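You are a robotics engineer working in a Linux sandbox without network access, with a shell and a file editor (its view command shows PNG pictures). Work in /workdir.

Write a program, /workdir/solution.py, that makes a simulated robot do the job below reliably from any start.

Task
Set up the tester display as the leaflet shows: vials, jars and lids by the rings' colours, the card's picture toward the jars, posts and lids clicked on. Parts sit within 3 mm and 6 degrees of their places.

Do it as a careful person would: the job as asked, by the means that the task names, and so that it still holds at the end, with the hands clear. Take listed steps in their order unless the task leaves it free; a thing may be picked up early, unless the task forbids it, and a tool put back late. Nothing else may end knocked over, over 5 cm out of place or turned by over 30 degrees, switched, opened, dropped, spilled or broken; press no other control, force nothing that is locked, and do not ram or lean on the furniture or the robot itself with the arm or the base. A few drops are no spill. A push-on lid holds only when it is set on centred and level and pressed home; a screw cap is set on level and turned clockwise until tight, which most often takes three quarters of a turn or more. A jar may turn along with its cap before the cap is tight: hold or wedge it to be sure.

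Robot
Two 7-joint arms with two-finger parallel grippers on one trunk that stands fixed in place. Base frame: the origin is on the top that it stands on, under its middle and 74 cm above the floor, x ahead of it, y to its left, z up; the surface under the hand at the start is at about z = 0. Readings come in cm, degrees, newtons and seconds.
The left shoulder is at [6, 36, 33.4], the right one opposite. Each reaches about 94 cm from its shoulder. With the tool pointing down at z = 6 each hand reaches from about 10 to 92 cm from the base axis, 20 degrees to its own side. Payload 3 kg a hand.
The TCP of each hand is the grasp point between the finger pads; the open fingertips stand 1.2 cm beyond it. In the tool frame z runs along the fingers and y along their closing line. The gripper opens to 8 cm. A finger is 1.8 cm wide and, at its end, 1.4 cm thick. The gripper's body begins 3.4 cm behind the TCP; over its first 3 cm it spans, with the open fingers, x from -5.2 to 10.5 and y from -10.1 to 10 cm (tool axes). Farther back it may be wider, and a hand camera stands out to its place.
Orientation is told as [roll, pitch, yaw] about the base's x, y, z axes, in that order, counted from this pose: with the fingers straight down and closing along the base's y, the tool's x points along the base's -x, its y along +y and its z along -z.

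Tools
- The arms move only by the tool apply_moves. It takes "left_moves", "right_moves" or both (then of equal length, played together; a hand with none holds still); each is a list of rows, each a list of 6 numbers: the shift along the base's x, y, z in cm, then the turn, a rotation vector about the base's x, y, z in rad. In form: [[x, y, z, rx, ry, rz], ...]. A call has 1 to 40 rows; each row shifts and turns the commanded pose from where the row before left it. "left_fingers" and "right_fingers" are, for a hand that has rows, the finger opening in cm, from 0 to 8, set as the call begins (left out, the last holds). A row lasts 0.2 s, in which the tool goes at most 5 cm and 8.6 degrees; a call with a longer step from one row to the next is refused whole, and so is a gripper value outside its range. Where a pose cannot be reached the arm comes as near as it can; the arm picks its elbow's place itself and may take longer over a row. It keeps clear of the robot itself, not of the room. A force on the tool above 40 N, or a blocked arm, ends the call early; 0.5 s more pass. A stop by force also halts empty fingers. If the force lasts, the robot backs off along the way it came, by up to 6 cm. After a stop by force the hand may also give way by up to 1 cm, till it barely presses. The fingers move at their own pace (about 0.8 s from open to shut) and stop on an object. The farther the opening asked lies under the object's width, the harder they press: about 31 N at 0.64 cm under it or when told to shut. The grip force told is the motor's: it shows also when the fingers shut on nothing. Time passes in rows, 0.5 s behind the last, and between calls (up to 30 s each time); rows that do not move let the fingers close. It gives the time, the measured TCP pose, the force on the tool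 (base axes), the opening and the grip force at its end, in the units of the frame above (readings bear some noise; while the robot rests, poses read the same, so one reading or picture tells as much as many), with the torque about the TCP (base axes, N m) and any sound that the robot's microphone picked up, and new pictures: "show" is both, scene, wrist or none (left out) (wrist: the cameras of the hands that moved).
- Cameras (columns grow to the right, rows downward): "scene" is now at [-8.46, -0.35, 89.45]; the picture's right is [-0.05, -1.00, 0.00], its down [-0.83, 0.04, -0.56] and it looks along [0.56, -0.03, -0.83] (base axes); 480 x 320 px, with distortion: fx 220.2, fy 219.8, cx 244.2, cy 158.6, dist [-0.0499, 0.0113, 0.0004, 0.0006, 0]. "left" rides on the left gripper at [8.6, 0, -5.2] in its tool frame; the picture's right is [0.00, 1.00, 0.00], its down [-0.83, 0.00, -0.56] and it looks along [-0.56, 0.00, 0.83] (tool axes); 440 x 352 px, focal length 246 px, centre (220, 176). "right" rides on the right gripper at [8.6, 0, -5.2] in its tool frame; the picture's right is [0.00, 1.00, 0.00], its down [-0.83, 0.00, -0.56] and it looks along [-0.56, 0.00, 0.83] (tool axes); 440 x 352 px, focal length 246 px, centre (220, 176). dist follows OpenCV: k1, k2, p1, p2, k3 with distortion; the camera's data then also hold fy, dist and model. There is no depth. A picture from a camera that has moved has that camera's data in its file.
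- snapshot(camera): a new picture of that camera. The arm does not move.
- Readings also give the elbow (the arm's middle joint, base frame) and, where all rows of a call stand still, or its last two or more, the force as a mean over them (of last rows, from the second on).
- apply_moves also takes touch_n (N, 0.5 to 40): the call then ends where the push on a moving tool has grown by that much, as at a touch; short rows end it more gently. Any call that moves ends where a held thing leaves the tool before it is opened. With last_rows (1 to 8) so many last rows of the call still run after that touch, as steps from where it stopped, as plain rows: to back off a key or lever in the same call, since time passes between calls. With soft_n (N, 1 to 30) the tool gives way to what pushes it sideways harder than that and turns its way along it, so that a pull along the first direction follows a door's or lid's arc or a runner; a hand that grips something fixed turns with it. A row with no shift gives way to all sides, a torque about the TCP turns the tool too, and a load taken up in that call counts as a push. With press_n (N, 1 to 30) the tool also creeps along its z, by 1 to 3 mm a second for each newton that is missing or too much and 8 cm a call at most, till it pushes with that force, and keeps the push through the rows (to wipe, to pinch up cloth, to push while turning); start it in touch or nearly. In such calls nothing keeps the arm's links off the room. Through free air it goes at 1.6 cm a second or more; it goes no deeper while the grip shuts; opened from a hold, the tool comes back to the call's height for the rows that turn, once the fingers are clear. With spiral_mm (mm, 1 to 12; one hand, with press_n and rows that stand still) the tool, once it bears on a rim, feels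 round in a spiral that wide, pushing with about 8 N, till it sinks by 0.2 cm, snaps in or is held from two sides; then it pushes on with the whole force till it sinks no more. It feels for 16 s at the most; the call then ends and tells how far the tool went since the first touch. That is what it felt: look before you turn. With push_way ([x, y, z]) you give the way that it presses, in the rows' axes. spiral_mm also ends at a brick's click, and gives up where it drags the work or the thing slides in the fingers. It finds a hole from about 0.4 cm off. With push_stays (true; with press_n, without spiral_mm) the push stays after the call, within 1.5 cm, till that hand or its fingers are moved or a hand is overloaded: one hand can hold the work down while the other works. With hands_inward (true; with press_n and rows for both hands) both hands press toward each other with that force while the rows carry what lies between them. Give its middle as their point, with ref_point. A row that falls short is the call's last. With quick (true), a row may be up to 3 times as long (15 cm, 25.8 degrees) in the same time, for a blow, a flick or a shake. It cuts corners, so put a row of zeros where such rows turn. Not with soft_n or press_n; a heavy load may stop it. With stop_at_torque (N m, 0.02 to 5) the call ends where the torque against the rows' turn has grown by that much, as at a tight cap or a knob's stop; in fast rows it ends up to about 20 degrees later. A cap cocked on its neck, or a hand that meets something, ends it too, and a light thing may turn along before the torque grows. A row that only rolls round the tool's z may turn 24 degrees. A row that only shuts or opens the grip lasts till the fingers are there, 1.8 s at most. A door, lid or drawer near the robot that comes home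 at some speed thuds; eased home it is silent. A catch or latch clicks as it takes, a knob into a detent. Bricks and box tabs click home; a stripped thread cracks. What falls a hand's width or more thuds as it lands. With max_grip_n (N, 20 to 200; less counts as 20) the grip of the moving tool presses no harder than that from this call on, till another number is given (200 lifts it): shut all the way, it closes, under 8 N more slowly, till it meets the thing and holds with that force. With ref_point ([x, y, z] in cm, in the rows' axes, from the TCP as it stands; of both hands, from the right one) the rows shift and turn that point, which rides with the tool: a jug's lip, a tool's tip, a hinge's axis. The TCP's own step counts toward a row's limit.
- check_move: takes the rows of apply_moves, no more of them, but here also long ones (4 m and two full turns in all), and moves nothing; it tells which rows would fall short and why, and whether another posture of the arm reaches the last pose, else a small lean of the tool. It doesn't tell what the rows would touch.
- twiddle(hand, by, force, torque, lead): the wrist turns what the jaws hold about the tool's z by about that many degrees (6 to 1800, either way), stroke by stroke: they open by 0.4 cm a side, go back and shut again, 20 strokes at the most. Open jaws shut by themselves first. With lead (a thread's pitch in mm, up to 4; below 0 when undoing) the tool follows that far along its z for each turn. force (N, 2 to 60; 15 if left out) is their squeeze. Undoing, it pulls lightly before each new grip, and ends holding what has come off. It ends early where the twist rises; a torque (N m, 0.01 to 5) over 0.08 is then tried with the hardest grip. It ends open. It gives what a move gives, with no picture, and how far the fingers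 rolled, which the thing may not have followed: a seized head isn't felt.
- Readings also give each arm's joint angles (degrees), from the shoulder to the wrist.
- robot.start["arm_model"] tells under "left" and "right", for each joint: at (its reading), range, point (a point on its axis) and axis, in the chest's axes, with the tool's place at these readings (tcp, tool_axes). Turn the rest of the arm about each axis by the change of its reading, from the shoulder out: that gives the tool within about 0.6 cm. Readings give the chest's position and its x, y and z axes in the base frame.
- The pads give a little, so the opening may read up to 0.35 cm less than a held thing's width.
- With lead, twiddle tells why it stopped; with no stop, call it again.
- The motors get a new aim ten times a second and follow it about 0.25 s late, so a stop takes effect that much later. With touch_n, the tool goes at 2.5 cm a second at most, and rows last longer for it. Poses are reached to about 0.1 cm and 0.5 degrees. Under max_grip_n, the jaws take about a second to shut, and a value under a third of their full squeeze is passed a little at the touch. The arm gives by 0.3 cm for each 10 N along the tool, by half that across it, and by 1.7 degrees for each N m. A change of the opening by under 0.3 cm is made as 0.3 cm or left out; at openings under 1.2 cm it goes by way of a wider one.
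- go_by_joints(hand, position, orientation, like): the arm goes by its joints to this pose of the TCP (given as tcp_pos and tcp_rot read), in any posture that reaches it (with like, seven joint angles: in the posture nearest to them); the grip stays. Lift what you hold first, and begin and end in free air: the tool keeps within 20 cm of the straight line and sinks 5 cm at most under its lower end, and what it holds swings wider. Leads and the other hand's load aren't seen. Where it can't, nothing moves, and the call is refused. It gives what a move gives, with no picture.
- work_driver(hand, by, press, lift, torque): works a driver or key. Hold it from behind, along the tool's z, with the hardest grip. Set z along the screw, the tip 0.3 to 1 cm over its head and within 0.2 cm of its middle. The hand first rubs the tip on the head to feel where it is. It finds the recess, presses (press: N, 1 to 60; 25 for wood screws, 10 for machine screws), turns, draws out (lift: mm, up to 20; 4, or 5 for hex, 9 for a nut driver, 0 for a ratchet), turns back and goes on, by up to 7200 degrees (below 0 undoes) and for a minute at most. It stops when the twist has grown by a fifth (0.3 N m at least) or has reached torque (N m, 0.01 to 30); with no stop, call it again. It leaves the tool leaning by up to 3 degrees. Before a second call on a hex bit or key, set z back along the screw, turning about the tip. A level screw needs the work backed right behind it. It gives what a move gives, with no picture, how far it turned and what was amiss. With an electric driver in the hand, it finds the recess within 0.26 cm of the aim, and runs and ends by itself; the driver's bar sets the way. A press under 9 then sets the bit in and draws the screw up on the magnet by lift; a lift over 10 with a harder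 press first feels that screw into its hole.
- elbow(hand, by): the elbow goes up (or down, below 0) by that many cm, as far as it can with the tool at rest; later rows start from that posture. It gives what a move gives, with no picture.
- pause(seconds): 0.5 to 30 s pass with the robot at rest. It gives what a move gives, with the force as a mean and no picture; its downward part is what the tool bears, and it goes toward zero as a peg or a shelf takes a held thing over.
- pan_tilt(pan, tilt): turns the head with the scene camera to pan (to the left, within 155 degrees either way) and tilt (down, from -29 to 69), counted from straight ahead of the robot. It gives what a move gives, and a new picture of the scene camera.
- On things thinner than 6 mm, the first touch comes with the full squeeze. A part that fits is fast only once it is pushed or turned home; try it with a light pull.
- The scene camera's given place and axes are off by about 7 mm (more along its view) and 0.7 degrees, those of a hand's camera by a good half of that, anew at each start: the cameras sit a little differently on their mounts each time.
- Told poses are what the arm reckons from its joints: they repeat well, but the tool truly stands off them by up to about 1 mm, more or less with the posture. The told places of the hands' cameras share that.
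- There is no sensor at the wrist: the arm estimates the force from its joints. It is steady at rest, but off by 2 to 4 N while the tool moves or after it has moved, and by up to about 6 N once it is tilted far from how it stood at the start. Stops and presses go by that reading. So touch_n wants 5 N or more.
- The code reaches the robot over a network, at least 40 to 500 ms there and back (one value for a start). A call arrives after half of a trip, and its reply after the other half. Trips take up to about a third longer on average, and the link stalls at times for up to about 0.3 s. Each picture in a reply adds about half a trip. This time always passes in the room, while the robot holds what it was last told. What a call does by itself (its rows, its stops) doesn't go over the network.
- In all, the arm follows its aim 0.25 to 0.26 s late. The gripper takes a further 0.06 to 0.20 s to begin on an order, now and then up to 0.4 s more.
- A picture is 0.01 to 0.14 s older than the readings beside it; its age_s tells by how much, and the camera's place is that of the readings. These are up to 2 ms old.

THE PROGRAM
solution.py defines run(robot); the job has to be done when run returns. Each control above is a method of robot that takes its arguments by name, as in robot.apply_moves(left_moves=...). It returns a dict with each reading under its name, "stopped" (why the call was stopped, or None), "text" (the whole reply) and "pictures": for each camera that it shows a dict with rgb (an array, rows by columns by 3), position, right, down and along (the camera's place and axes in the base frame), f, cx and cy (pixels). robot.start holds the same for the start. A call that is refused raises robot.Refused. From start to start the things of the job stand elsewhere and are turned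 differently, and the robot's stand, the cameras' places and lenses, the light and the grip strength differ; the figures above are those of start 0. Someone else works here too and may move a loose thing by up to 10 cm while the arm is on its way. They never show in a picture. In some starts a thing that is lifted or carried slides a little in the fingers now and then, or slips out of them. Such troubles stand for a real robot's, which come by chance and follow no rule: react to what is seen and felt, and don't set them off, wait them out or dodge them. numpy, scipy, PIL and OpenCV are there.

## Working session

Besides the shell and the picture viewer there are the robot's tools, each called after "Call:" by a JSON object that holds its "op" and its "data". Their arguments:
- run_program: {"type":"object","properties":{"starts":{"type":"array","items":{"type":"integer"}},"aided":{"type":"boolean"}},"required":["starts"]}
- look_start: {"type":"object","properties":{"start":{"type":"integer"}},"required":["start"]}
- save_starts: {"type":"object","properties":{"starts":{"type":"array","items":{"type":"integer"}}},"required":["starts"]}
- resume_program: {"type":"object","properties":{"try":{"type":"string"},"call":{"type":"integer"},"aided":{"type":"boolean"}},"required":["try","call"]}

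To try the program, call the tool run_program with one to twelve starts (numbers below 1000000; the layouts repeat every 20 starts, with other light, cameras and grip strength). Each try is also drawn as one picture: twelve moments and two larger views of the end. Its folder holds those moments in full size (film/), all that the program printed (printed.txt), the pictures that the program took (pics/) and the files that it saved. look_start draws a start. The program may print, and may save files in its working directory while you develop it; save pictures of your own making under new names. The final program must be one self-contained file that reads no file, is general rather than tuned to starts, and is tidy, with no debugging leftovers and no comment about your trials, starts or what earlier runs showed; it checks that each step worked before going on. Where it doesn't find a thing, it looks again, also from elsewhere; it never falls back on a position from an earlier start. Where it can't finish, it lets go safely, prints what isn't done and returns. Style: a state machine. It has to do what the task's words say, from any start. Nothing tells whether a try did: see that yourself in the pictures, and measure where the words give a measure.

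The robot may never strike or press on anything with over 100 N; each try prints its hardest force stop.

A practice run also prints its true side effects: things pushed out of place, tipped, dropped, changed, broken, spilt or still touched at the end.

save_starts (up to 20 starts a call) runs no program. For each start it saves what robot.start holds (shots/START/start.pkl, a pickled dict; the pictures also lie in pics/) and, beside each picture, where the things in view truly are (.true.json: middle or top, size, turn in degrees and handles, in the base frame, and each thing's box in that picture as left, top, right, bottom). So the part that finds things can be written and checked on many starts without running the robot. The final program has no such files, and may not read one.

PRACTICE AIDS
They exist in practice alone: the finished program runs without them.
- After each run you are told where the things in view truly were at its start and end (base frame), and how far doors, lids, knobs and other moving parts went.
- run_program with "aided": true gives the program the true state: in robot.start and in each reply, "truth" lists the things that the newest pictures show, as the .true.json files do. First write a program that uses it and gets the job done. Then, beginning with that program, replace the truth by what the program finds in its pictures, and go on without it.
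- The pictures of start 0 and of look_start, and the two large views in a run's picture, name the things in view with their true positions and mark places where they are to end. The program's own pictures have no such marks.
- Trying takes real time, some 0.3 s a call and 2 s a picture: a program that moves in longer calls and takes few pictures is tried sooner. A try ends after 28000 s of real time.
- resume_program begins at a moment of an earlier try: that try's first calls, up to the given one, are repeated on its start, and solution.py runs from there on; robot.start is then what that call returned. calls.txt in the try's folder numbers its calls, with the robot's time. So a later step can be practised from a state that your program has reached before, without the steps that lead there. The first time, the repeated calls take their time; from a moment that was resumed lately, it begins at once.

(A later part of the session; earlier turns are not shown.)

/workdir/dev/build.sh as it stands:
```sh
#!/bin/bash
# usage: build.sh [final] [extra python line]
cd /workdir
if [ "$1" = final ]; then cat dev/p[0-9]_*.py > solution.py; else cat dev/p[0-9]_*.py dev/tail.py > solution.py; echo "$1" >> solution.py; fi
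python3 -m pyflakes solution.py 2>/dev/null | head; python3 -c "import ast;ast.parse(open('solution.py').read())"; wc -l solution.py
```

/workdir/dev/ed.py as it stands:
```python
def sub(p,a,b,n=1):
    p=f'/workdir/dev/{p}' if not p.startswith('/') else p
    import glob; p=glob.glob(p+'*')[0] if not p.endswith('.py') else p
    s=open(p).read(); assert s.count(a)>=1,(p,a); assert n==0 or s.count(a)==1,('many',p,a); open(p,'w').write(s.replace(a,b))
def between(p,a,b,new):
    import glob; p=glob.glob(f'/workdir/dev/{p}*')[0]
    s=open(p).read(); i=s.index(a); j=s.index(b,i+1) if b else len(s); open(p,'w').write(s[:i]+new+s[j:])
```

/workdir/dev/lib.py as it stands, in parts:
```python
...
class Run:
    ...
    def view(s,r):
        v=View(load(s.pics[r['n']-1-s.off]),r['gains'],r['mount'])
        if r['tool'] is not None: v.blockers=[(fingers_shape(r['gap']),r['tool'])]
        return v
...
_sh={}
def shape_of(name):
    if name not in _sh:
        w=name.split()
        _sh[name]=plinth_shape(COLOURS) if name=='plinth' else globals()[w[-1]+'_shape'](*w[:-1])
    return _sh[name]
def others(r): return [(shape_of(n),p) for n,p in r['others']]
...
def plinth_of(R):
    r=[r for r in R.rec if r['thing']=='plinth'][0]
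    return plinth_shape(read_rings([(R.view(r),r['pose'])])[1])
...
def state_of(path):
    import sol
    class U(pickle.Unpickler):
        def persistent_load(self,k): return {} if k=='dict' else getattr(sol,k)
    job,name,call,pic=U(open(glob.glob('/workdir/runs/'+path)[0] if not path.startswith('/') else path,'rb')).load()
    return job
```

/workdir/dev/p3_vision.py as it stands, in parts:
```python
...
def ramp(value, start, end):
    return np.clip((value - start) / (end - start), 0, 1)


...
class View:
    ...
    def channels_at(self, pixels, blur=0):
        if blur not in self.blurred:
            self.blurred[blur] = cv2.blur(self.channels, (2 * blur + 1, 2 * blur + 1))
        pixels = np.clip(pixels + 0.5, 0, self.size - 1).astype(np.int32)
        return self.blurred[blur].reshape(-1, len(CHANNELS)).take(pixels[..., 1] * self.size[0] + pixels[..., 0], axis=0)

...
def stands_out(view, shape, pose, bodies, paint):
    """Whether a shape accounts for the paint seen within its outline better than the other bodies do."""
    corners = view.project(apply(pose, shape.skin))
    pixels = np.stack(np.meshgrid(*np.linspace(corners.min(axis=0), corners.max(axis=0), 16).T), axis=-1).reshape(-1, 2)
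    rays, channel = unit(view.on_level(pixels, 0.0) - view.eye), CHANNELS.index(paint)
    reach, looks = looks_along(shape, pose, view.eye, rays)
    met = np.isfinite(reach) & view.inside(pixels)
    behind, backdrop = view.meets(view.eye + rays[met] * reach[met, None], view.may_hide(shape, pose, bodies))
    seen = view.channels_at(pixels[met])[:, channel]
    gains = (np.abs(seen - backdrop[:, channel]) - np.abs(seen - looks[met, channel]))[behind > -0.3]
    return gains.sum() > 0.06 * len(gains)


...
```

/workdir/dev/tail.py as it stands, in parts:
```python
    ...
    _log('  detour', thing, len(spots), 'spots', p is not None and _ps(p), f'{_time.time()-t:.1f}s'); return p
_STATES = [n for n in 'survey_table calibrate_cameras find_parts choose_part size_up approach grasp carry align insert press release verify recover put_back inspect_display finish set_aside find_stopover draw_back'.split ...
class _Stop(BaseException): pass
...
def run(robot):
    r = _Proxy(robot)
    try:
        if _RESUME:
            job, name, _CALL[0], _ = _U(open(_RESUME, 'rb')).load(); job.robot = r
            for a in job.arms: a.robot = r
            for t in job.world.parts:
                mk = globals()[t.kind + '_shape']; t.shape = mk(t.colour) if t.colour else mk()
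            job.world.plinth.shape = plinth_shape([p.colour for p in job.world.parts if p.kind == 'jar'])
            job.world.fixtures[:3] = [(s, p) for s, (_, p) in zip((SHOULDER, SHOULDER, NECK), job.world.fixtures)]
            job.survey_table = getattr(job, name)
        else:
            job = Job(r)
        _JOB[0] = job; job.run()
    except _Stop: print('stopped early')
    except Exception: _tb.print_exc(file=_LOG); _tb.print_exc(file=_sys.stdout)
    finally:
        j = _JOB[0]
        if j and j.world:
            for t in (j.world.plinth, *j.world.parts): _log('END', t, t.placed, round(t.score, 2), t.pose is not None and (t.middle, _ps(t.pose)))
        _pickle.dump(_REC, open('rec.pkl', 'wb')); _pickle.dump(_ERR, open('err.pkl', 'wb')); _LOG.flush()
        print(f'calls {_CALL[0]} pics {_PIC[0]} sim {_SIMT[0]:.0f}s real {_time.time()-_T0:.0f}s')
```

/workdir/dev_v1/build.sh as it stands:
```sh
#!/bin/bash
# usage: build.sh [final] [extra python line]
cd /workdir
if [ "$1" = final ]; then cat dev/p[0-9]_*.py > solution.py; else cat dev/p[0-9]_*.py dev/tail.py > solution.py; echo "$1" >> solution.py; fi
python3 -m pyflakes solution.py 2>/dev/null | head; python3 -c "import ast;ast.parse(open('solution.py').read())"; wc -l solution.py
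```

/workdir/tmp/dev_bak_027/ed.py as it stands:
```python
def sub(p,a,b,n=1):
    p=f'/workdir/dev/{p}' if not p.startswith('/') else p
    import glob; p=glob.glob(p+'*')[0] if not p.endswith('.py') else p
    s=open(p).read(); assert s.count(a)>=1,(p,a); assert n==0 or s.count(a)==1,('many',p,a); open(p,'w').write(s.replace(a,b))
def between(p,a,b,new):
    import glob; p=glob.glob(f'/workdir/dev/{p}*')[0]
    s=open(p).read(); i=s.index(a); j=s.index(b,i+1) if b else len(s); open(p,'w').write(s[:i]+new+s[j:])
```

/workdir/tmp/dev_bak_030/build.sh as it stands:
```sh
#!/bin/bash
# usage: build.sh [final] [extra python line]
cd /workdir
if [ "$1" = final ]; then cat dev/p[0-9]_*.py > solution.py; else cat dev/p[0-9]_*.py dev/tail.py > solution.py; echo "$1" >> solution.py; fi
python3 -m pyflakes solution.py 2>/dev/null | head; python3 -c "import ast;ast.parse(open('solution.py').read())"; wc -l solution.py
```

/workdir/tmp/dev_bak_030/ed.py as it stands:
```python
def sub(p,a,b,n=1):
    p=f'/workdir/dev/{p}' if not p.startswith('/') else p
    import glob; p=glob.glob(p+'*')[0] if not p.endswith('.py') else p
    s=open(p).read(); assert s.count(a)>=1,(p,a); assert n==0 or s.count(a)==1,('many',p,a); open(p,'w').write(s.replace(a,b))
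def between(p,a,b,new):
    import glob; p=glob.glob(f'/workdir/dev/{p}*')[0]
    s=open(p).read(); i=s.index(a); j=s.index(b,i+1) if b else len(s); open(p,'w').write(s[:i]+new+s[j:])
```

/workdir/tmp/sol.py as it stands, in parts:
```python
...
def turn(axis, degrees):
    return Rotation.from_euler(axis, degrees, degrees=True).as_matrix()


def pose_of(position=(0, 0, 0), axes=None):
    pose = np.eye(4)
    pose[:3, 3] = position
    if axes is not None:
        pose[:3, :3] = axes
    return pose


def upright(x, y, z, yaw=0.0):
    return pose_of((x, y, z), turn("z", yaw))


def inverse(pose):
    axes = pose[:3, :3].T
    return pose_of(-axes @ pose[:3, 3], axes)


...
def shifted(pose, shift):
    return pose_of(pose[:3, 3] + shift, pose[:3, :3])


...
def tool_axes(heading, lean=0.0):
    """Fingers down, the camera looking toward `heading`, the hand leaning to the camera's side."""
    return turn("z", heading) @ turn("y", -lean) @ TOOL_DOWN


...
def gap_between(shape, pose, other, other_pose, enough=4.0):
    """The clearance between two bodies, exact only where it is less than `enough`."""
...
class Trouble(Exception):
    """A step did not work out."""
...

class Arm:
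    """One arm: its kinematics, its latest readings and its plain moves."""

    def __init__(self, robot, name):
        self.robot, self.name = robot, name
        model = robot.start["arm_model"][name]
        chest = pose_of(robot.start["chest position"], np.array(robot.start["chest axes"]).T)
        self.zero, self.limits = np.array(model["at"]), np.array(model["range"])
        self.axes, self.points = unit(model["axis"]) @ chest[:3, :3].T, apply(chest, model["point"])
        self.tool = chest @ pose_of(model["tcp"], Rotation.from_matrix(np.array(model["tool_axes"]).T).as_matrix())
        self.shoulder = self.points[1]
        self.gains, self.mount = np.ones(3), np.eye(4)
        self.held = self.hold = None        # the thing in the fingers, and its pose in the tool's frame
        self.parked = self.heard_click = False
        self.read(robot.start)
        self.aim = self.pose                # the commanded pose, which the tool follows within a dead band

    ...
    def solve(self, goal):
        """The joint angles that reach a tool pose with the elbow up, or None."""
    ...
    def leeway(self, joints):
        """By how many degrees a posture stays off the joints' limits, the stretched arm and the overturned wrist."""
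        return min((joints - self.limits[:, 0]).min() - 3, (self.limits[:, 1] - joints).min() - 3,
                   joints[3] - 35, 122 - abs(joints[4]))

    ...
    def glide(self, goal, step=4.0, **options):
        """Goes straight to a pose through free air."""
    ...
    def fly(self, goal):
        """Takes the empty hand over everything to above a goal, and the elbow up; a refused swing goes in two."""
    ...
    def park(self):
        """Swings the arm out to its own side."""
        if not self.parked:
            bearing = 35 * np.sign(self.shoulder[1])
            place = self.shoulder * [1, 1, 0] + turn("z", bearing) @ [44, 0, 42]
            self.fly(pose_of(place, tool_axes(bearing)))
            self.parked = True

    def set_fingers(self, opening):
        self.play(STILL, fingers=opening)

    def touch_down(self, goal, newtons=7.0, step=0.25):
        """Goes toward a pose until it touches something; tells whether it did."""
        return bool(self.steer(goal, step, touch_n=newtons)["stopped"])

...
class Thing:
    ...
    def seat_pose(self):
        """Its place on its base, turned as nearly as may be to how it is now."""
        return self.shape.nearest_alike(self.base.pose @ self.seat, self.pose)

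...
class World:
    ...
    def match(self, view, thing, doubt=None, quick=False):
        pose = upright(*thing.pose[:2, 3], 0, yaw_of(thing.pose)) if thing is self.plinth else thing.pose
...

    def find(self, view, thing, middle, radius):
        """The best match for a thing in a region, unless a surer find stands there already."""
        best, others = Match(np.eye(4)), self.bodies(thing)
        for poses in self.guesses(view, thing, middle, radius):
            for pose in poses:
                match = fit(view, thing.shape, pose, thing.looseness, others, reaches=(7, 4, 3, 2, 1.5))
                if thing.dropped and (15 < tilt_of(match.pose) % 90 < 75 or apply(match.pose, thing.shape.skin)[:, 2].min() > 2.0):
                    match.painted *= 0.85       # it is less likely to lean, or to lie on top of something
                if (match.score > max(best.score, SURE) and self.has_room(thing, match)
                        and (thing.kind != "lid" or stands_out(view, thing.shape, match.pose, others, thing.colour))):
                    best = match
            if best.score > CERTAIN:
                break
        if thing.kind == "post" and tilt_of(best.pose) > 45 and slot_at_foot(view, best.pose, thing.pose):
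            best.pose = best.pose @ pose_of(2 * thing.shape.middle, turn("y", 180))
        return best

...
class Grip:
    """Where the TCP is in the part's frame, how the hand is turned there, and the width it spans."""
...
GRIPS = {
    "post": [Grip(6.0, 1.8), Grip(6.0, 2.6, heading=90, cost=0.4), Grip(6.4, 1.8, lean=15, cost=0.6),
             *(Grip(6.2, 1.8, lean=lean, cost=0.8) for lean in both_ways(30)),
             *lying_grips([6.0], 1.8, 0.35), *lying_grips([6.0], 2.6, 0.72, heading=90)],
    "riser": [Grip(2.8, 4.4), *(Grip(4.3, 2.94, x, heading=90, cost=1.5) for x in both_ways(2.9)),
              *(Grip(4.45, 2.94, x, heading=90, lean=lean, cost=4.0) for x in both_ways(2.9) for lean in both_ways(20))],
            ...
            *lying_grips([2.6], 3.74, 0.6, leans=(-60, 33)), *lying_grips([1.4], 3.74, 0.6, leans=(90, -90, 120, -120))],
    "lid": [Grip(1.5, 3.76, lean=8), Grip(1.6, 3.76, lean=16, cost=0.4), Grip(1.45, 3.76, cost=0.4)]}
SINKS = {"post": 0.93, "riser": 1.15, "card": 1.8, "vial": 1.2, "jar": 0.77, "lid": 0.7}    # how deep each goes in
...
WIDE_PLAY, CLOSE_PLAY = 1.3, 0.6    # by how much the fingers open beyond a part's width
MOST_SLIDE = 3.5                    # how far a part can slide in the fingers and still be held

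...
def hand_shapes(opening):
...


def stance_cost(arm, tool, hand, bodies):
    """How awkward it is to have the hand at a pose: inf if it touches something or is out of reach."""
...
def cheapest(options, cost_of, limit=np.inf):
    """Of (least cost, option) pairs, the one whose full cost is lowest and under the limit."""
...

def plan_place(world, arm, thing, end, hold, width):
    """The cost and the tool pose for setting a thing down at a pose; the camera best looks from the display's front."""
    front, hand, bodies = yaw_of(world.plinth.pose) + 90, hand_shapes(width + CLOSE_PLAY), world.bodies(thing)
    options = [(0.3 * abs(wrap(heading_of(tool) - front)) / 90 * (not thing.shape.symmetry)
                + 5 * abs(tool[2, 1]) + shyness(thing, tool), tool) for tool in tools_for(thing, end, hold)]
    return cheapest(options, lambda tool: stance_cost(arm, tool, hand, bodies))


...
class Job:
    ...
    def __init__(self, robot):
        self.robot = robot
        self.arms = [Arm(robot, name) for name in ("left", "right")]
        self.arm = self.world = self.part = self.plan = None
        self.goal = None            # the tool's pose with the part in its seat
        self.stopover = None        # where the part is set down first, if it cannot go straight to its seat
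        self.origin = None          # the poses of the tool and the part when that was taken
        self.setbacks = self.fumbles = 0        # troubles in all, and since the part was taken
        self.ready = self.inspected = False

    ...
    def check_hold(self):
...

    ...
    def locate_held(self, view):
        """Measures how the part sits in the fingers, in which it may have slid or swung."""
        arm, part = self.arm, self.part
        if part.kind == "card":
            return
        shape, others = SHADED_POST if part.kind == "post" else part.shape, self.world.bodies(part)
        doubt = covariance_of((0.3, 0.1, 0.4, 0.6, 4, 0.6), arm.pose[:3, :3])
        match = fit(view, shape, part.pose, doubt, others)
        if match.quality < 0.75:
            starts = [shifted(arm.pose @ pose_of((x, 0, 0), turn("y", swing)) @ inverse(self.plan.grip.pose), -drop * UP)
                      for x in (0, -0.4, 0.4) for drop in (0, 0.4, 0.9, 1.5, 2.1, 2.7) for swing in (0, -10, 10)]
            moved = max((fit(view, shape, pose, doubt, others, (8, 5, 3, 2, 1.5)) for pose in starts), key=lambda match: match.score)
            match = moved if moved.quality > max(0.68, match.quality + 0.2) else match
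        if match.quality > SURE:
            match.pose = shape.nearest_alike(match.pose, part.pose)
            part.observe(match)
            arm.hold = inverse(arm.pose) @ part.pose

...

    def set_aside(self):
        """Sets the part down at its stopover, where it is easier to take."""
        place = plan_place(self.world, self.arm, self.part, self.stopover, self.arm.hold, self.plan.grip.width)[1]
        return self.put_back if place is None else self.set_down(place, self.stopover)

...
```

View /workdir/tmp/a.png

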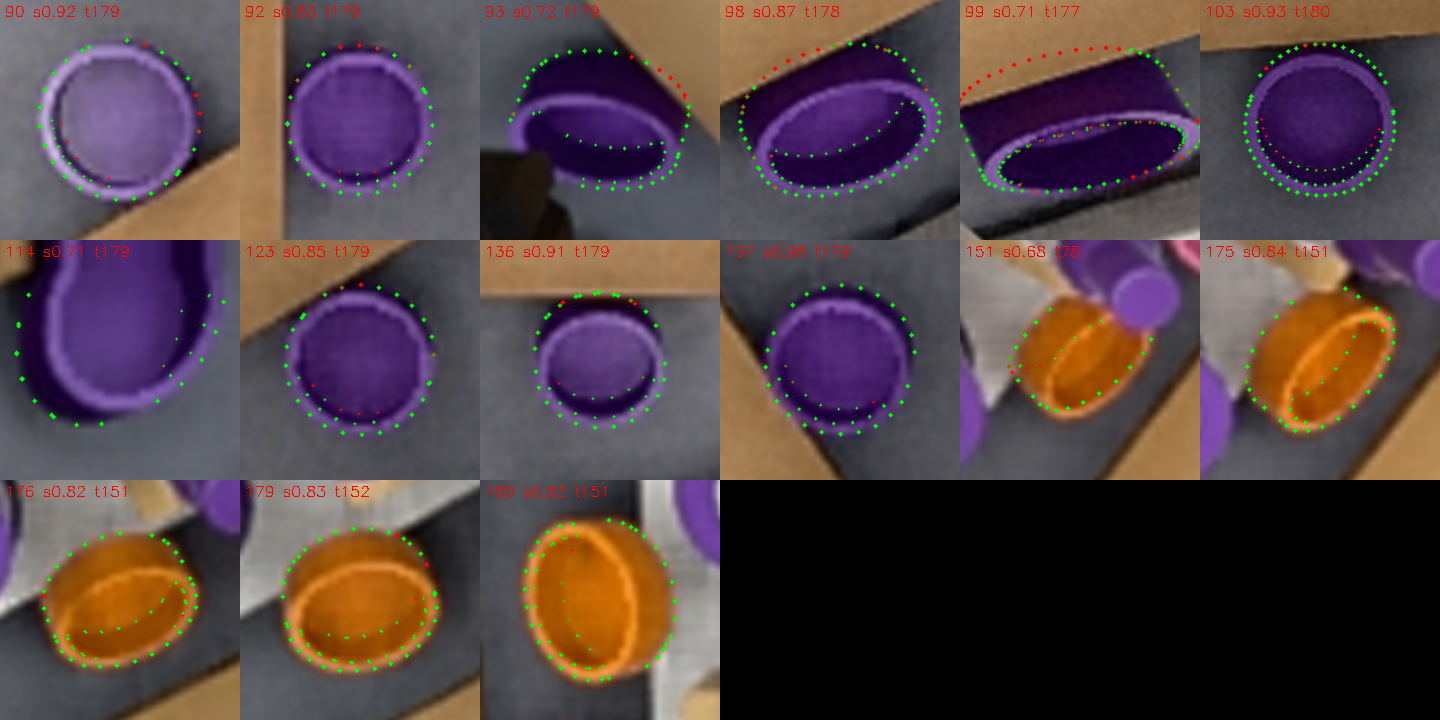

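```bash
cd /workdir/dev; cat > e.py <<'E'
from ed import *
sub('p3','''    """Whether a shape accounts for the paint seen within its outline better than the other bodies do."""''','''    """False if other bodies of the same paint account for what is seen within a shape's outline as well as it does."""''')
sub('p3','''    seen = view.channels_at(pixels[met])[:, channel]
    gains = (np.abs(seen - backdrop[:, channel]) - np.abs(seen - looks[met, channel]))[behind > -0.3]
    return gains.sum() > 0.06 * len(gains)
''','''    seen = ramp(view.channels_at(pixels[met])[:, channel], 0.05, 0.5)
    gains = (np.abs(seen - backdrop[:, channel]) - np.abs(seen - looks[met, channel]))[behind > -0.3]
    return backdrop[behind > -0.3, channel].sum() < 0.25 * len(gains) or gains.sum() > 0.06 * len(gains)
''')
sub('p5','''(thing.kind != "lid" or stands_out(view, thing.shape, match.pose, others, thing.colour))):''','''(thing.kind != "lid" or stands_out(view, thing.shape, match.pose, others, thing.colour))):''')
E
python3 e.py; cat > t.py <<'E'
from lib import *
import lib
for d in ('030_start63','030_start66','030_start68','030_start70','030_start72','029_start55','025_start28','030_start67'):
    R=Run(d); lib._sh['plinth']=plinth_of(R); a=[];b=[];c=[]
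    for r in R.rec:
        if r['thing'].endswith('lid') and r['q']>0.6 and r['v']>0.4 and r['kind']!='held' and (r['state'] in('verify','inspect_display') and r['pose'][2,3]>3 or r['kind']=='find'):
            ok=stands_out(R.view(r),shape_of(r['thing']),r['pose'],others(r),r['thing'].split()[0])
            (c if r['kind']=='find' and r['pose'][2,3]>3 else a if r['pose'][2,3]>3 else b).append(int(ok))
    print(d,'seated',a,'loose',b,'high finds',c)
E
python3 t.py; cat > t3.py <<'E'
from lib import *
job=state_of('030_start67/state_0371.pkl')
L,R=job.arms
print(L.limits)
for x in (40,48,56):
  for z in (30,38,44):
    for giver,taker,side in ((L,R,1),):
        out=[]
        for roll in (0,45,90,135,180,-135,-90,-45):
            g=pose_of((x,0,z),tool_axes(90*side,-90)@turn('z',roll))
            j=giver.solve(g); out.append(None if j is None else (roll,round(giver.leeway(j)),j.round().astype(int).tolist()))
        print(x,z,[o for o in out if o and o[0] in (0,90,-90)],[o[:2] for o in out if o])
E
python3 t3.py
```

```text
030_start63 seated [1, 1, 1, 1, 1, 1, 0, 1] loose [1, 1, 1, 1] high finds []
030_start66 seated [1, 1, 1, 1, 1, 1, 1, 1] loose [1, 1, 1, 1] high finds []
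030_start68 seated [1, 1, 1, 1, 1, 1, 0, 1] loose [1, 1, 1, 1, 1] high finds []
030_start70 seated [1, 1, 1, 1, 1, 1, 0, 0] loose [1, 1, 1, 1] high finds []
030_start72 seated [1, 1, 1, 1, 1, 1, 1, 1] loose [1, 1, 1, 1, 1] high finds []
029_start55 seated [1, 1, 0, 1, 1, 1, 1, 1] loose [1, 1, 1, 1, 1] high finds []
025_start28 seated [1, 1] loose [1, 1, 1, 1, 1, 1, 1, 1, 1, 1, 1, 1, 1, 1, 1, 1, 1, 1, 1, 1] high finds [0, 0, 0, 0, 0, 0, 0, 0, 0, 0, 0, 0, 0, 0, 0, 0, 0, 0, 0, 1, 0, 1, 1, 0, 0, 1, 0, 1, 0, 1, 0, 0, 0, 0, 0, 0, 0, 0, 0, 1, 0, 0, 0, 0, 0, 0, 0, 0, 0, 0, 0, 0, 0, 0, 0, 0, 0, 0, 0]
030_start67 seated [1, 0, 1] loose [1, 1, 1, 1, 1, 1, 1, 1, 1, 1, 1, 1] high finds [0, 0, 0, 0, 0, 0, 0, 0, 0]
[[-164.  164.]
 [ -99.   99.]
 [-164.  164.]
 [   6.  174.]
 [-164.  164.]
 [ -33.  179.]
 [-209.  119.]]
40 30 [(0, 8, [27, -5, 0, 152, 114, 76, 30]), (90, 8, [27, -5, 0, 152, 114, 76, -60])] [(0, 8), (45, 8), (90, 8), (135, 9), (180, 8), (-135, 8), (-45, 9)]
40 38 [(0, 11, [28, -16, 0, 151, 111, 70, 41]), (90, 11, [28, -16, 0, 151, 111, 70, -49])] [(0, 11), (45, 11), (90, 11), (135, 11), (180, 11), (-135, 11), (-45, 11)]
40 44 [(0, 14, [29, -23, 0, 149, 108, 67, 50]), (90, 14, [29, -23, 0, 149, 108, 67, -40])] [(0, 14), (45, 14), (90, 14), (135, 14), (180, 14), (-135, 14), (-45, 14)]
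48 30 [(0, 13, [22, 6, 0, 139, 109, 77, 33]), (90, 13, [22, 6, 0, 139, 109, 77, -57])] [(0, 13), (45, 13), (90, 13), (135, 13), (180, 13), (-135, 13), (-45, 13)]
48 38 [(0, 15, [23, -4, 0, 139, 107, 74, 43]), (90, 15, [23, -4, 0, 139, 107, 74, -47])] [(0, 15), (45, 15), (90, 15), (135, 15), (180, 15), (-135, 15), (-45, 15)]
48 44 [(0, 17, [23, -10, 0, 137, 105, 71, 51]), (90, 17, [23, -10, 0, 137, 105, 71, -39])] [(0, 17), (45, 17), (90, 17), (135, 17), (180, 17), (-135, 17), (-45, 17)]
56 30 [(0, 17, [19, 16, 0, 125, 105, 78, 38]), (90, 17, [19, 16, 0, 125, 105, 78, -53])] [(0, 17), (45, 17), (90, 17), (135, 17), (180, 17), (-135, 17), (-45, 17)]
56 38 [(0, 19, [19, 7, 0, 125, 103, 76, 46]), (90, 19, [19, 7, 0, 125, 103, 76, -44])] [(0, 19), (45, 19), (90, 19), (135, 19), (180, 19), (-135, 19), (-45, 19)]
56 44 [(0, 20, [20, 2, 0, 123, 102, 74, 53]), (90, 20, [20, 2, 0, 123, 102, 74, -37])] [(0, 20), (45, 20), (90, 20), (135, 20), (180, 20), (-135, 20), (-45, 18)]
```

```bash
cd /workdir/dev; cat > e.py <<'E'
from ed import *
sub('p6','''    "lid": [Grip(1.5, 3.76, lean=8), Grip(1.6, 3.76, lean=16, cost=0.4), Grip(1.45, 3.76, cost=0.4)]}''',
'''    "lid": [Grip(1.5, 3.76, lean=8), Grip(1.6, 3.76, lean=16, cost=0.4), Grip(1.45, 3.76, cost=0.4),
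            Grip(-0.2, 3.76, lean=188), Grip(-0.3, 3.76, lean=196, cost=0.4), Grip(-0.15, 3.76, lean=180, cost=0.4),
            *(Grip(0.1, 3.76, lean=lean, aside=0.5, cost=1.0) for lean in (-150, 150, -135, 135))]}''')
sub('p6','''MOST_SLIDE = 3.5 ''','''MEETING = (54.0, 0.0, 38.0)         # where a lid passes from hand to hand
MOST_SLIDE = 3.5 ''')
sub('p6','''def plan_place(world, arm, thing, end, hold, width):
    """The cost and the tool pose for setting a thing down at a pose; the camera best looks from the display's front."""
''','''def is_overturned(thing, hold):
    return thing.kind == "lid" and hold[2, 2] > 0


def plan_hand_over(giver, hold):
    """The cost, and the tool poses at which one hand holds out a lid and the other takes it by its top."""
    grip, taker = GRIPS["lid"][2], giver.other
    lid, hand = pose_of(MEETING, turn("x", 90 * np.sign(giver.shoulder[1]))), hand_shapes(grip.width + WIDE_PLAY)
    options = [(0, (lid @ upright(0, 0, 0, spin) @ inverse(hold), lid @ upright(0, 0, 0, spin + across) @ grip.pose))
               for spin in range(45, 360, 90) for across in (90, -90)]
    return cheapest(options, lambda tools: stance_cost(giver, tools[0], hand, [])
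                    + stance_cost(taker, tools[1], hand, [(shape, tools[0]) for shape, _ in hand]))


def plan_place(world, arm, thing, end, hold, width):
    """The cost and the tool pose for setting a thing down at a pose; the camera best looks from the display's front."""
    if is_overturned(thing, hold):
        cost, tools = plan_hand_over(arm, hold)
        return cost, tools and tools[0]
''')
sub('p4','''        self.held = self.hold = None ''','''        self.other = None
        self.held = self.hold = None ''')
sub('p7','''        self.arm = self.world = self.part = self.plan = None
''','''        self.arms[1].other, self.arms[0].other = self.arms
        self.arm = self.world = self.part = self.plan = None
''')
E
python3 e.py; cat > t3.py <<'E'
from lib import *
job=state_of('030_start67/state_0371.pkl')
L,R=job.arms; L.other,R.other=R,L
for arm in (L,R):
  for g in GRIPS['lid'][3:]:
    t=time.time(); c,tools=plan_hand_over(arm,inverse(g.pose))
    if tools is None: print(arm.name,g.lean,None); continue
    h=hand_shapes(5.06)
    print(arm.name,g.lean,round(c,2),arm.solve(tools[0]).round(),arm.other.solve(tools[1]).round(),'gap',[round(gap_between(a,tools[0],b,tools[1]),2) for a,_ in h for b,_ in h],tools[0][:3,2],f'{time.time()-t:.1f}s')
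E
python3 t3.py
```

```text
left 188 0.1 [  18.    9.    0.  126.  103.   85. -181.] [ 18.   4.   0. 129. 103.  77. -90.] gap [4.0, np.float64(3.72), np.float64(3.97), np.float64(2.2)] [-0.1  -0.99  0.1 ] 0.1s
left 196 0.09 [  16.   14.    0.  122.  101.   95. -182.] [ 18.   4.   0. 129. 103.  77. -90.] gap [4.0, np.float64(3.43), np.float64(3.97), np.float64(2.11)] [-0.19 -0.96  0.19] 0.1s
left 180 0.13 [ 20.   4.   0. 129. 104.  76. -90.] [  18.    4.    0.  129.  103.   77. -180.] gap [4.0, 4.0, 4.0, np.float64(2.31)] [-0. -1.  0.] 0.1s
left -150 0.1 [  15.   24.    0.  113.   99.  110. -184.] [ 18.   4.   0. 129. 103.  77. -90.] gap [np.float64(3.59), np.float64(2.23), np.float64(3.49), np.float64(1.91)] [-0.35 -0.87  0.35] 0.1s
left 150 0.05 [ 19.  10.   0. 111.  71.  82. -72.] [  18.    4.    0.  129.  103.   77. -180.] gap [4.0, np.float64(2.23), np.float64(3.49), np.float64(1.91)] [-0.35 -0.87 -0.35] 0.1s
left -135 0.54 [  16.   34.    0.  103.   99.  124. -184.] [ 18.   4.   0. 129. 103.  77. -90.] gap [np.float64(0.77), np.float64(1.35), np.float64(3.5), np.float64(1.86)] [-0.5  -0.71  0.5 ] 0.1s
left 135 0.05 [ 20.  15.   0. 100.  57.  89. -65.] [  18.    4.    0.  129.  103.   77. -180.] gap [4.0, np.float64(1.35), np.float64(3.5), np.float64(1.86)] [-0.5  -0.71 -0.5 ] 0.1s
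right 188 0.1 [  18.    9.    0.  126.  103.   85. -181.] [ 18.   4.   0. 129. 103.  77. -90.] gap [4.0, np.float64(3.72), np.float64(3.97), np.float64(2.2)] [-0.1   0.99  0.1 ] 0.1s
right 196 0.09 [  16.   14.    0.  122.  101.   95. -182.] [ 18.   4.   0. 129. 103.  77. -90.] gap [4.0, np.float64(3.43), np.float64(3.97), np.float64(2.11)] [-0.19  0.96  0.19] 0.1s
right 180 0.13 [ 20.   4.   0. 128. 104.  76. -90.] [  18.    4.    0.  129.  103.   77. -180.] gap [4.0, 4.0, 4.0, np.float64(2.31)] [-0.  1.  0.] 0.1s
right -150 0.1 [  15.   24.    0.  113.   99.  110. -184.] [ 18.   4.   0. 129. 103.  77. -90.] gap [np.float64(3.59), np.float64(2.23), np.float64(3.49), np.float64(1.91)] [-0.35  0.87  0.35] 0.1s
right 150 0.05 [ 19.  11.   0. 111.  71.  82. -72.] [  18.    4.    0.  129.  103.   77. -180.] gap [4.0, np.float64(2.23), np.float64(3.49), np.float64(1.91)] [-0.35  0.87 -0.35] 0.1s
right -135 0.54 [ 41.  -6.   0. 129. 103.  12.  15.] [ 18.   4.   0. 129. 103.  77. -90.] gap [np.float64(0.77), np.float64(1.35), np.float64(3.5), np.float64(1.86)] [ 0.5   0.71 -0.5 ] 0.1s
right 135 0.05 [ 20.  15.   0. 100.  57.  89. -65.] [  18.    4.    0.  129.  103.   77. -180.] gap [4.0, np.float64(1.35), np.float64(3.5), np.float64(1.86)] [-0.5   0.71 -0.5 ] 0.1s
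```

```bash
cd /workdir/dev; cat > e.py <<'E'
from ed import *
sub('p6','''MEETING = (54.0, 0.0, 38.0)         # where a lid passes from hand to hand
''','''MEETING = (54.0, 0.0, 38.0)         # where a lid passes from hand to hand
TAKING = Grip(1.5, 3.76)            # and how it is taken there
''')
sub('p6','''    grip, taker = GRIPS["lid"][2], giver.other
    lid, hand = pose_of(MEETING, turn("x", 90 * np.sign(giver.shoulder[1]))), hand_shapes(grip.width + WIDE_PLAY)
    options = [(0, (lid @ upright(0, 0, 0, spin) @ inverse(hold), lid @ upright(0, 0, 0, spin + across) @ grip.pose))''',
'''    lid, hand = pose_of(MEETING, turn("x", 90 * np.sign(giver.shoulder[1]))), hand_shapes(TAKING.width + WIDE_PLAY)
    options = [(0, (lid @ upright(0, 0, 0, spin) @ inverse(hold), lid @ upright(0, 0, 0, spin + across) @ TAKING.pose))''')
sub('p6','stance_cost(taker, tools[1], hand','stance_cost(giver.other, tools[1], hand')
sub('p7','''        arm, part = self.arm, self.part
        place = plan_place(self.world, arm, part, part.seat_pose(), arm.hold, self.plan.grip.width)[1]
''','''        arm, part = self.arm, self.part
        if is_overturned(part, arm.hold):
            return self.hand_over
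        place = plan_place(self.world, arm, part, part.seat_pose(), arm.hold, self.plan.grip.width)[1]
''')
sub('p7','''    def set_aside(self):
        """Sets the part down at its stopover, where it is easier to take."""
''','''    def hand_over(self):
        """Holds out an overturned lid, and has the other hand take it by its top."""
        giver, taker, part = self.arm, self.arm.other, self.part
        tools = plan_hand_over(giver, giver.hold)[1]
        place = plan_place(self.world, taker, part, part.seat_pose(), inverse(TAKING.pose), TAKING.width)[1]
        if tools is None or place is None:
            return self.put_back
        grip = inverse(tools[0] @ giver.hold) @ tools[1]
        giver.fly(tools[0])
        self.check_hold()
        self.locate_held(giver.view())
        taker.fly(backed_off(part.pose @ grip, 12))
        taker.glide(backed_off(part.pose @ grip, 4), fingers=TAKING.width + 2 * WIDE_PLAY)
        if not taker.touch_down(part.pose @ grip, newtons=9, step=0.5):
            taker.set_fingers(0)
        taken = abs(taker.gap - TAKING.width) < 0.45
        if taken:
            giver.held, taker.held, taker.hold = None, part, inverse(taker.pose) @ part.pose
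            self.arm, self.plan.grip, self.origin = taker, TAKING, (place, place @ taker.hold)
        self.arm.other.set_fingers(8)
        self.arm.other.glide(backed_off(self.arm.other.pose, 12), step=2.0)
        self.arm.other.park()
        self.check_hold()
        if not taken:
            raise Trouble("the other hand does not get hold of it")
        taker.fly(place)
        self.check_hold()
        return self.carry

    def set_aside(self):
        """Sets the part down at its stopover, where it is easier to take."""
''')
sub('p4','''class Arm:
''','''def backed_off(tool, distance):
    return shifted(tool, -distance * tool[:3, 2])


class Arm:
''')
sub('tail.py',"find_stopover draw_back'","find_stopover draw_back hand_over'")
sub('tail.py',"            for a in job.arms: a.robot = r\n            for t in","            for a in job.arms: a.robot = r\n            job.arms[1].other, job.arms[0].other = job.arms\n            for t in")
E
python3 e.py; grep -n "" ../runs/030_start67/calls.txt | sed -n 366,374p | cut -c1-150; ls ../runs/030_start67/state* | tail -12; ./build.sh "_RESUME='/workdir/runs/030_start67/state_0371.pkl'; _STOP = lambda job, name: job.setbacks > 8 or any(p.placed and str(p)=='purple lid' for p in job.world.parts) and name=='choose_part'"
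```

```text
366:366 624.1 s apply_moves
367:367 625.4 s apply_moves
368:368 627.0 s apply_moves
369:369 627.7 s apply_moves
370:370 628.9 s apply_moves
371:371 631.9 s apply_moves
372:372 635.4 s go_by_joints
373:373 636.9 s apply_moves
374:374 637.0 s snapshot
../runs/030_start67/state_0550.pkl
../runs/030_start67/state_0552.pkl
../runs/030_start67/state_0576.pkl
../runs/030_start67/state_0580.pkl
../runs/030_start67/state_0582.pkl
../runs/030_start67/state_0591.pkl
../runs/030_start67/state_0595.pkl
../runs/030_start67/state_0597.pkl
../runs/030_start67/state_0600.pkl
../runs/030_start67/state_0602.pkl
../runs/030_start67/state_0605.pkl
../runs/030_start67/state_0607.pkl
2203 solution.py
```

Call:
{"op": "resume_program", "data": {"try": "030_start67", "call": 371}}

```text
start 67: the program ran to its end; ended at 722 s after 40 calls; force stops 0; side effects: none; picture: runs/031_start67/film.png
truly, at the start (base frame, cm): display plinth middle [52.7, 0.0, 1.3], turned -167.0 degrees; display riser middle [42.6, -34.5, 2.6], turned -84.0 degrees; header card middle [36.2, -32.5, 4.8], turned 90.0 degrees; pink serum vial middle [53.8, -28.5, 3.8], turned 37.0 degrees; pink cream jar middle [68.5, 16.4, 1.6], turned 53.0 degrees; teal serum vial middle [67.5, -35.6, 3.2], turned 11.0 degrees; teal cream jar middle [59.0, 27.7, 2.2], turned 90.0 degrees; orange serum vial middle [58.5, -26.4, 3.8], turned -74.0 degrees; orange cream jar middle [52.0, 20.5, 2.2], turned 90.0 degrees; purple serum vial middle [54.5, -34.7, 3.8], turned -103.0 degrees; purple cream jar middle [50.0, 28.2, 2.2], turned 39.0 degrees; card post middle [41.0, 35.5, 4.6], turned 90.0 degrees; card post middle [52.0, 35.5, 4.6], turned 90.0 degrees; pink jar lid middle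 [38.0, 27.7, 1.3], turned 90.0 degrees; teal jar lid middle [38.0, 20.5, 1.3], turned 90.0 degrees; orange jar lid middle [43.7, 27.8, 1.3], turned -13.0 degrees
truly, at the end (base frame, cm): display plinth middle [52.7, 0.0, 1.3], turned -167.0 degrees; display riser middle [53.0, -1.3, 3.4], turned 13.0 degrees; header card middle [54.4, -6.8, 11.8], turned -167.0 degrees; pink cream jar middle [59.9, 7.5, 3.0], turned 39.0 degrees; teal serum vial middle [55.8, -0.6, 7.4], turned 41.0 degrees; teal cream jar middle [54.3, 6.1, 3.0], turned 60.0 degrees; orange serum vial middle [50.2, -1.9, 7.4], turned -86.0 degrees; orange cream jar middle [48.7, 4.7, 3.0], turned 76.0 degrees; purple serum vial middle [44.5, -3.3, 7.4], turned -72.0 degrees; purple cream jar middle [43.0, 3.5, 3.0], turned 9.0 degrees; card post middle [47.5, -8.5, 5.4], turned 13.0 degrees; card post middle [61.2, -5.3, 5.4], turned 13.0 degrees; pink jar lid middle [38.0, 27.7, 1.3], turned 90.0 degrees; teal jar lid middle [38.0, 20.5, 1.3], turned 90.0 degrees; orange jar lid middle [43.7, 27.8, 1.3], turned -13.0 degrees; purple jar lid middle [43.0, 3.5, 4.5], turned -180.0 degrees
purple lid: set
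stopped early
calls 410 pics 8 sim 722s real 702s
```

```bash
cd /workdir; cut -c1-230 runs/031_start67/log.txt | grep -v END
```

```text
[371     0s r 586] == find_parts purple lid 
[372   640s r 591]     go_by l 0  [44.54, 19.56, 34.05] [0.0, 18.0, 60.1] F [1.1, -0.6, -0.2] g 3.62 J [16, -20, 0, 139, 19, 67, 68] ez 65.9  
[373   641s r 593]     apply l 2 {'left_fingers': 8.0} [44.57, 19.61, 29.77] [0.1, 18.0, 60.0] F [0.7, 0.8, -0.1] g 8.0 J [16, -17, 1, 143, 20, 61, 66] ez 66.0  HEARD thud
[374   641s r 593]     pic 1 left
[374   641s r 594]   find 1 purple lid q0.90 v1.00 (43.57,8.92,1.48) y173.8 t178.8
[374   641s r 594] == choose_part purple lid 
[374   641s r 595]   plan pink lid (37.96,27.68,0.51) y11.4 t2.2 ('right', (1.5, 3.76, 0.0, 0.0, 8, 0.0, 0.0), -19, -49, np.float64(2.21)) 0.9s
[374   641s r 596]   plan teal lid (38.06,20.55,0.67) y-27.2 t1.2 ('left', (1.5, 3.76, 0.0, 0.0, 8, 0.0, 0.0), -177, -57, np.float64(2.37)) 1.0s
[374   641s r 597]   plan orange lid (43.75,27.81,0.66) y3.9 t0.6 ('left', (1.5, 3.76, 0.0, 0.0, 8, 0.0, 0.0), -146, -56, np.float64(2.21)) 0.9s
[374   641s r 598]   plan purple lid (43.57,8.92,1.48) y67.8 t178.8 ('left', (-0.2, 3.76, 0.0, 0.0, 188, 0.0, 0.0), -82, -90, np.float64(1.64)) 1.3s
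[374   641s r 598] == approach purple lid 
[374   641s r 599]   plan purple lid (43.57,8.92,1.48) y67.8 t178.8 ('left', (-0.2, 3.76, 0.0, 0.0, 188, 0.0, 0.0), -82, -90, np.float64(1.64)) 1.3s
[375   648s r 603]     apply l 2  [44.52, 19.6, 34.0] [0.1, 18.0, 60.0] F [-0.2, 0.7, 0.4] g 8.0 J [15, -20, 1, 139, 19, 67, 68] ez 65.88  
[376   651s r 606]     go_by l 0  [43.63, 8.92, 34.0] [-0.1, -8.2, -82.4] F [0.4, 0.5, -0.2] g 8.0 J [34, -18, 0, 138, 8, 54, -53] ez 66.0  
[377   653s r 607]     apply l 6 {'left_fingers': 8.0} [43.61, 8.91, 11.46] [-0.1, -8.2, -82.3] F [-0.3, -1.0, 0.5] g 8.0 J [35, 9, 2, 148, 18, 19, -63] ez 63.31  
[378   653s r 608]     pic 2 left
[378   653s r 608]   match 2 purple lid q0.82 v1.00 (43.56,9.02,1.50) y68.4 t177.7 d [-0.01  0.1   0.02]
[378   653s r 609]   plan purple lid (43.56,8.98,1.47) y67.2 t178.4 ('left', (-0.2, 3.76, 0.0, 0.0, 188, 0.0, 0.0), -83, -90, np.float64(1.66)) 0.7s
[379   656s r 611]     apply l 6 {'left_fingers': 5.06} [43.62, 8.86, 3.7] [0.0, -7.9, -82.8] F [1.1, -1.1, 0.7] g 5.1 J [30, 23, 7, 145, 23, 8, -68] ez 59.41  
[380   656s r 611]     pic 3 left
[380   656s r 611]   match 3 purple lid q0.76 v1.00 (43.57,8.95,1.36) y66.8 t178.7 d [ 0.01 -0.02 -0.11]
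[380   656s r 618]   find 3 purple lid q0.77 v1.00 (43.57,8.94,1.36) y-179.5 t179.0
[380   656s r 618] == grasp purple lid 
[381   665s r 624]     apply l 5 {'touch_n': 9} [43.58, 8.85, 1.59] [0.0, -7.9, -82.8] F [0.0, -0.9, -0.5] g 5.1 J [29, 27, 8, 143, 23, 5, -69] ez 57.91  
[382   666s r 625]     apply l 1 {'left_fingers': 0.0} [43.57, 8.85, 1.58] [0.0, -7.9, -82.8] F [0.2, -0.9, -0.3] g 3.63 J [29, 27, 8, 143, 23, 5, -69] ez 57.91  
[383   667s r 626]     apply l 4  [43.51, 8.86, 4.5] [0.0, -7.9, -82.8] F [1.6, -0.3, 0.3] g 3.63 J [31, 21, 7, 145, 22, 9, -68] ez 59.88  
[383   667s r 626] == carry purple lid 
[383   667s r 626] == hand_over purple lid 
[384   669s r 630]     apply l 8  [43.48, 8.93, 34.04] [-0.1, -7.8, -82.8] F [-1.2, 0.8, -0.5] g 3.63 J [35, -18, -1, 138, 7, 55, -52] ez 65.99  
[385   674s r 635]     go_by l 0  [53.97, 0.18, 38.02] [97.9, -44.4, 168.9] F [0.9, -1.1, 0.0] g 3.63 J [21, 9, -3, 126, 103, 86, -181] ez 63.39  
[386   674s r 636]     pic 4 left
[386   674s r 638]   held purple lid q0.72 v0.91 meas [-0.08  0.03  0.02  0.2  -0.55 -0.03] sd [0.12 0.06 0.1  0.79 0.81 0.94] used [-0.03  0.01 -0.    0.02 -0.42 -0.  ]
[387   678s r 643]     go_by r 0  [54.0, -13.52, 38.09] [89.4, -45.1, 0.4] F [-3.8, 1.9, -4.4] g 3.26 J [-2, 0, 5, 134, 92, 88, -89] ez 65.01  
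[388   679s r 644]     apply r 2 {'right_fingers': 6.359999999999999} [53.99, -5.52, 37.99] [89.5, -45.1, 0.3] F [-4.6, 1.7, -4.5] g 6.37 J [3, 2, 10, 132, 99, 80, -89] ez 64.69  
[389   681s r 647]     apply r 8 {'touch_n': 9} [54.01, -1.52, 38.0] [89.4, -45.1, 0.2] F [-4.4, 1.6, -3.6] g 6.37 J [6, 4, 13, 130, 102, 76, -90] ez 64.39  
[390   683s r 649]     apply r 1 {'right_fingers': 0.0} [54.01, -1.53, 38.01] [89.4, -45.1, 0.1] F [-4.2, 1.6, -3.4] g 3.7 J [6, 4, 13, 130, 102, 76, -90] ez 64.39  
[391   684s r 650]     apply l 1 {'left_fingers': 8.0} [53.94, 0.16, 38.01] [97.8, -44.4, 168.9] F [1.2, -0.4, -0.5] g 7.95 J [21, 9, -3, 126, 103, 86, -181] ez 63.39  
[392   686s r 652]     apply l 6  [55.09, 12.01, 36.78] [97.7, -44.5, 169.0] F [1.6, -0.6, -0.9] g 7.95 J [12, 9, -10, 128, 93, 97, -182] ez 63.42  
[393   691s r 658]     go_by l 0  [42.08, 61.22, 41.96] [0.1, -0.2, 34.9] F [-0.5, -0.9, 0.5] g 7.95 J [-36, -22, 1, 128, 0, 73, 0] ez 65.79  
[394   694s r 662]     go_by r 0  [42.8, 2.59, 37.97] [41.7, 23.2, 12.3] F [-1.8, 1.4, -2.6] g 3.7 J [12, -3, 20, 120, 50, 75, 9] ez 65.4  
[395   697s r 665]     apply r 12  [43.11, 3.41, 34.09] [0.1, 0.2, -50.1] F [0.0, 1.0, -0.3] g 3.7 J [10, -2, 37, 119, 1, 62, 96] ez 65.18  
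[395   697s r 665] == carry purple lid 
[395   697s r 665] == align purple lid 
[396   697s r 666]     pic 5 right
[396   697s r 666]   held purple lid q0.95 v0.94 meas [ 0.22 -0.09 -0.21 -0.33  0.23 -0.  ] sd [0.11 0.06 0.09 0.75 0.74 0.93] used [ 0.02 -0.04 -0.04 -0.18  0.02  0.  ]
[396   697s r 666]   match 5 plinth q1.00 v0.45 (52.63,0.11,-0.01) y-166.6 t0.1 d [-0.13  0.03 -0.06]
[396   697s r 666]   match 5 purple jar q0.85 v1.00 (42.87,3.50,1.40) y-166.6 t0.0 d [-0.02  0.05  0.  ]
[397   706s r 676]     apply r 40 {'touch_n': 15} [43.02, 3.41, 14.46] [-0.3, -0.2, -50.1] F [-0.4, 0.5, 0.3] g 3.7 J [15, 18, 32, 129, -16, 37, 108] ez 61.19  
[398   709s r 680]     apply r 12 {'touch_n': 15} [43.04, 3.43, 8.55] [-0.2, -0.2, -50.1] F [-0.4, 0.2, 0.4] g 3.7 J [22, 25, 23, 128, -20, 30, 111] ez 58.71  
[399   709s r 681]     pic 6 right
[399   709s r 681]   held purple lid q0.93 v0.94 meas [ 0.18  0.04 -0.2   0.04  0.24 -0.  ] sd [0.11 0.06 0.09 0.75 0.75 0.93] used [ 0.01  0.02 -0.04  0.02  0.02 -0.  ]
[399   709s r 681]   match 6 plinth q0.98 v0.44 (52.61,0.10,0.08) y-166.6 t0.2 d [-0.02 -0.01  0.09]
[399   709s r 681]   match 6 purple jar q0.84 v0.58 (42.89,3.44,1.45) y-166.7 t0.3 d [ 0.04 -0.05 -0.05]
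[400   711s r 683]     apply r 4 {'touch_n': 15} [43.08, 3.38, 6.94] [-0.3, -0.2, -50.2] F [-0.7, 1.8, 0.0] g 3.7 J [26, 27, 19, 128, -19, 28, 110] ez 58.0  
[401   711s r 684]     pic 7 right
[401   711s r 684]   held purple lid q0.95 v0.93 meas [ 0.15  0.01 -0.14 -0.2   0.3  -0.  ] sd [0.11 0.06 0.09 0.74 0.74 0.93] used [ 0.01  0.   -0.02 -0.05  0.02  0.  ]
[401   711s r 684]   match 7 plinth q0.99 v0.39 (52.63,0.09,0.08) y-166.6 t0.2 d [ 0.03 -0.01  0.01]
[401   711s r 684]   match 7 purple jar q1.00 v0.25 (42.91,3.42,1.48) y-166.6 t0.3 d [ 0.   -0.    0.02]
[401   711s r 684] == insert purple lid 
[402   712s r 685]     apply r 1  [43.12, 3.32, 6.54] [-0.3, -0.2, -50.1] F [-0.2, 0.3, 0.2] g 3.7 J [28, 27, 17, 128, -18, 27, 109] ez 57.9  
[403   713s r 686]     apply r 1  [42.98, 3.34, 6.39] [-0.2, -0.2, -50.1] F [-0.2, -0.1, 0.5] g 3.7 J [28, 27, 17, 128, -18, 27, 109] ez 57.81  
[404   715s r 689]     apply r 6 {'touch_n': 7.0} [43.0, 3.37, 5.33] [-0.3, -0.2, -50.1] F [-0.3, -0.1, 0.5] g 3.7 J [32, 28, 13, 128, -15, 26, 108] ez 57.41 STOP stopped in row 6 (right hand): the force on the tool changed by as 
[404   715s r 689] == press purple lid h0.04 off [ 0.03 -0.03]
[405   717s r 692]     apply r 6 {'press_n': 11, 'push_way': [0, 0, -1]} [43.08, 3.39, 5.31] [-0.2, -0.2, -50.1] F [-2.0, -2.3, 11.2] g 3.7 J [32, 28, 13, 128, -15, 26, 108] ez 57.31  
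[406   718s r 696]     apply r 6 {'press_n': 17, 'push_way': [0, 0, -1]} [43.05, 3.39, 5.21] [-0.3, -0.1, -50.1] F [-4.9, -5.3, 17.9] g 3.7 J [32, 29, 13, 127, -15, 26, 108] ez 57.33  HEARD snap
[407   720s r 699]     apply r 4 {'press_n': 2, 'push_way': [0, 0, -1]} [43.05, 3.38, 5.23] [-0.3, -0.1, -50.1] F [-0.5, -0.4, 2.6] g 3.7 J [32, 29, 13, 128, -15, 26, 108] ez 57.33  
[407   720s r 699] == release purple lid h-0.06 off [ 0.08 -0.02]
[408   721s r 700]     apply r 1 {'right_fingers': 4.859999999999999} [43.03, 3.36, 5.18] [-0.3, -0.1, -50.1] F [-0.3, 0.5, 0.4] g 4.9 J [32, 29, 13, 128, -15, 26, 108] ez 57.33  
[409   722s r 701]     apply r 4  [42.95, 3.32, 11.99] [-0.3, -0.1, -50.1] F [-0.1, -0.1, 0.2] g 4.9 J [30, 19, 17, 129, -10, 33, 104] ez 60.7  
[409   722s r 701] == verify purple lid h-0.11 off [ 0.06 -0.04]
[410   722s r 702]     pic 8 right
[410   722s r 702]   match 8 plinth q1.00 v0.50 (52.62,0.08,0.08) y-166.6 t0.2 d [-0.01 -0.01 -0.01]
[410   722s r 702]   match 8 purple jar q0.00 v0.00 (42.90,3.42,1.47) y-166.6 t0.3 d [0. 0. 0.]
[410   722s r 702]   match 8 purple lid q0.80 v1.00 (42.90,3.45,3.86) y-140.2 t1.9 d [-0.01  0.04 -0.02]
[410   722s r 702] == choose_part purple lid 
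```

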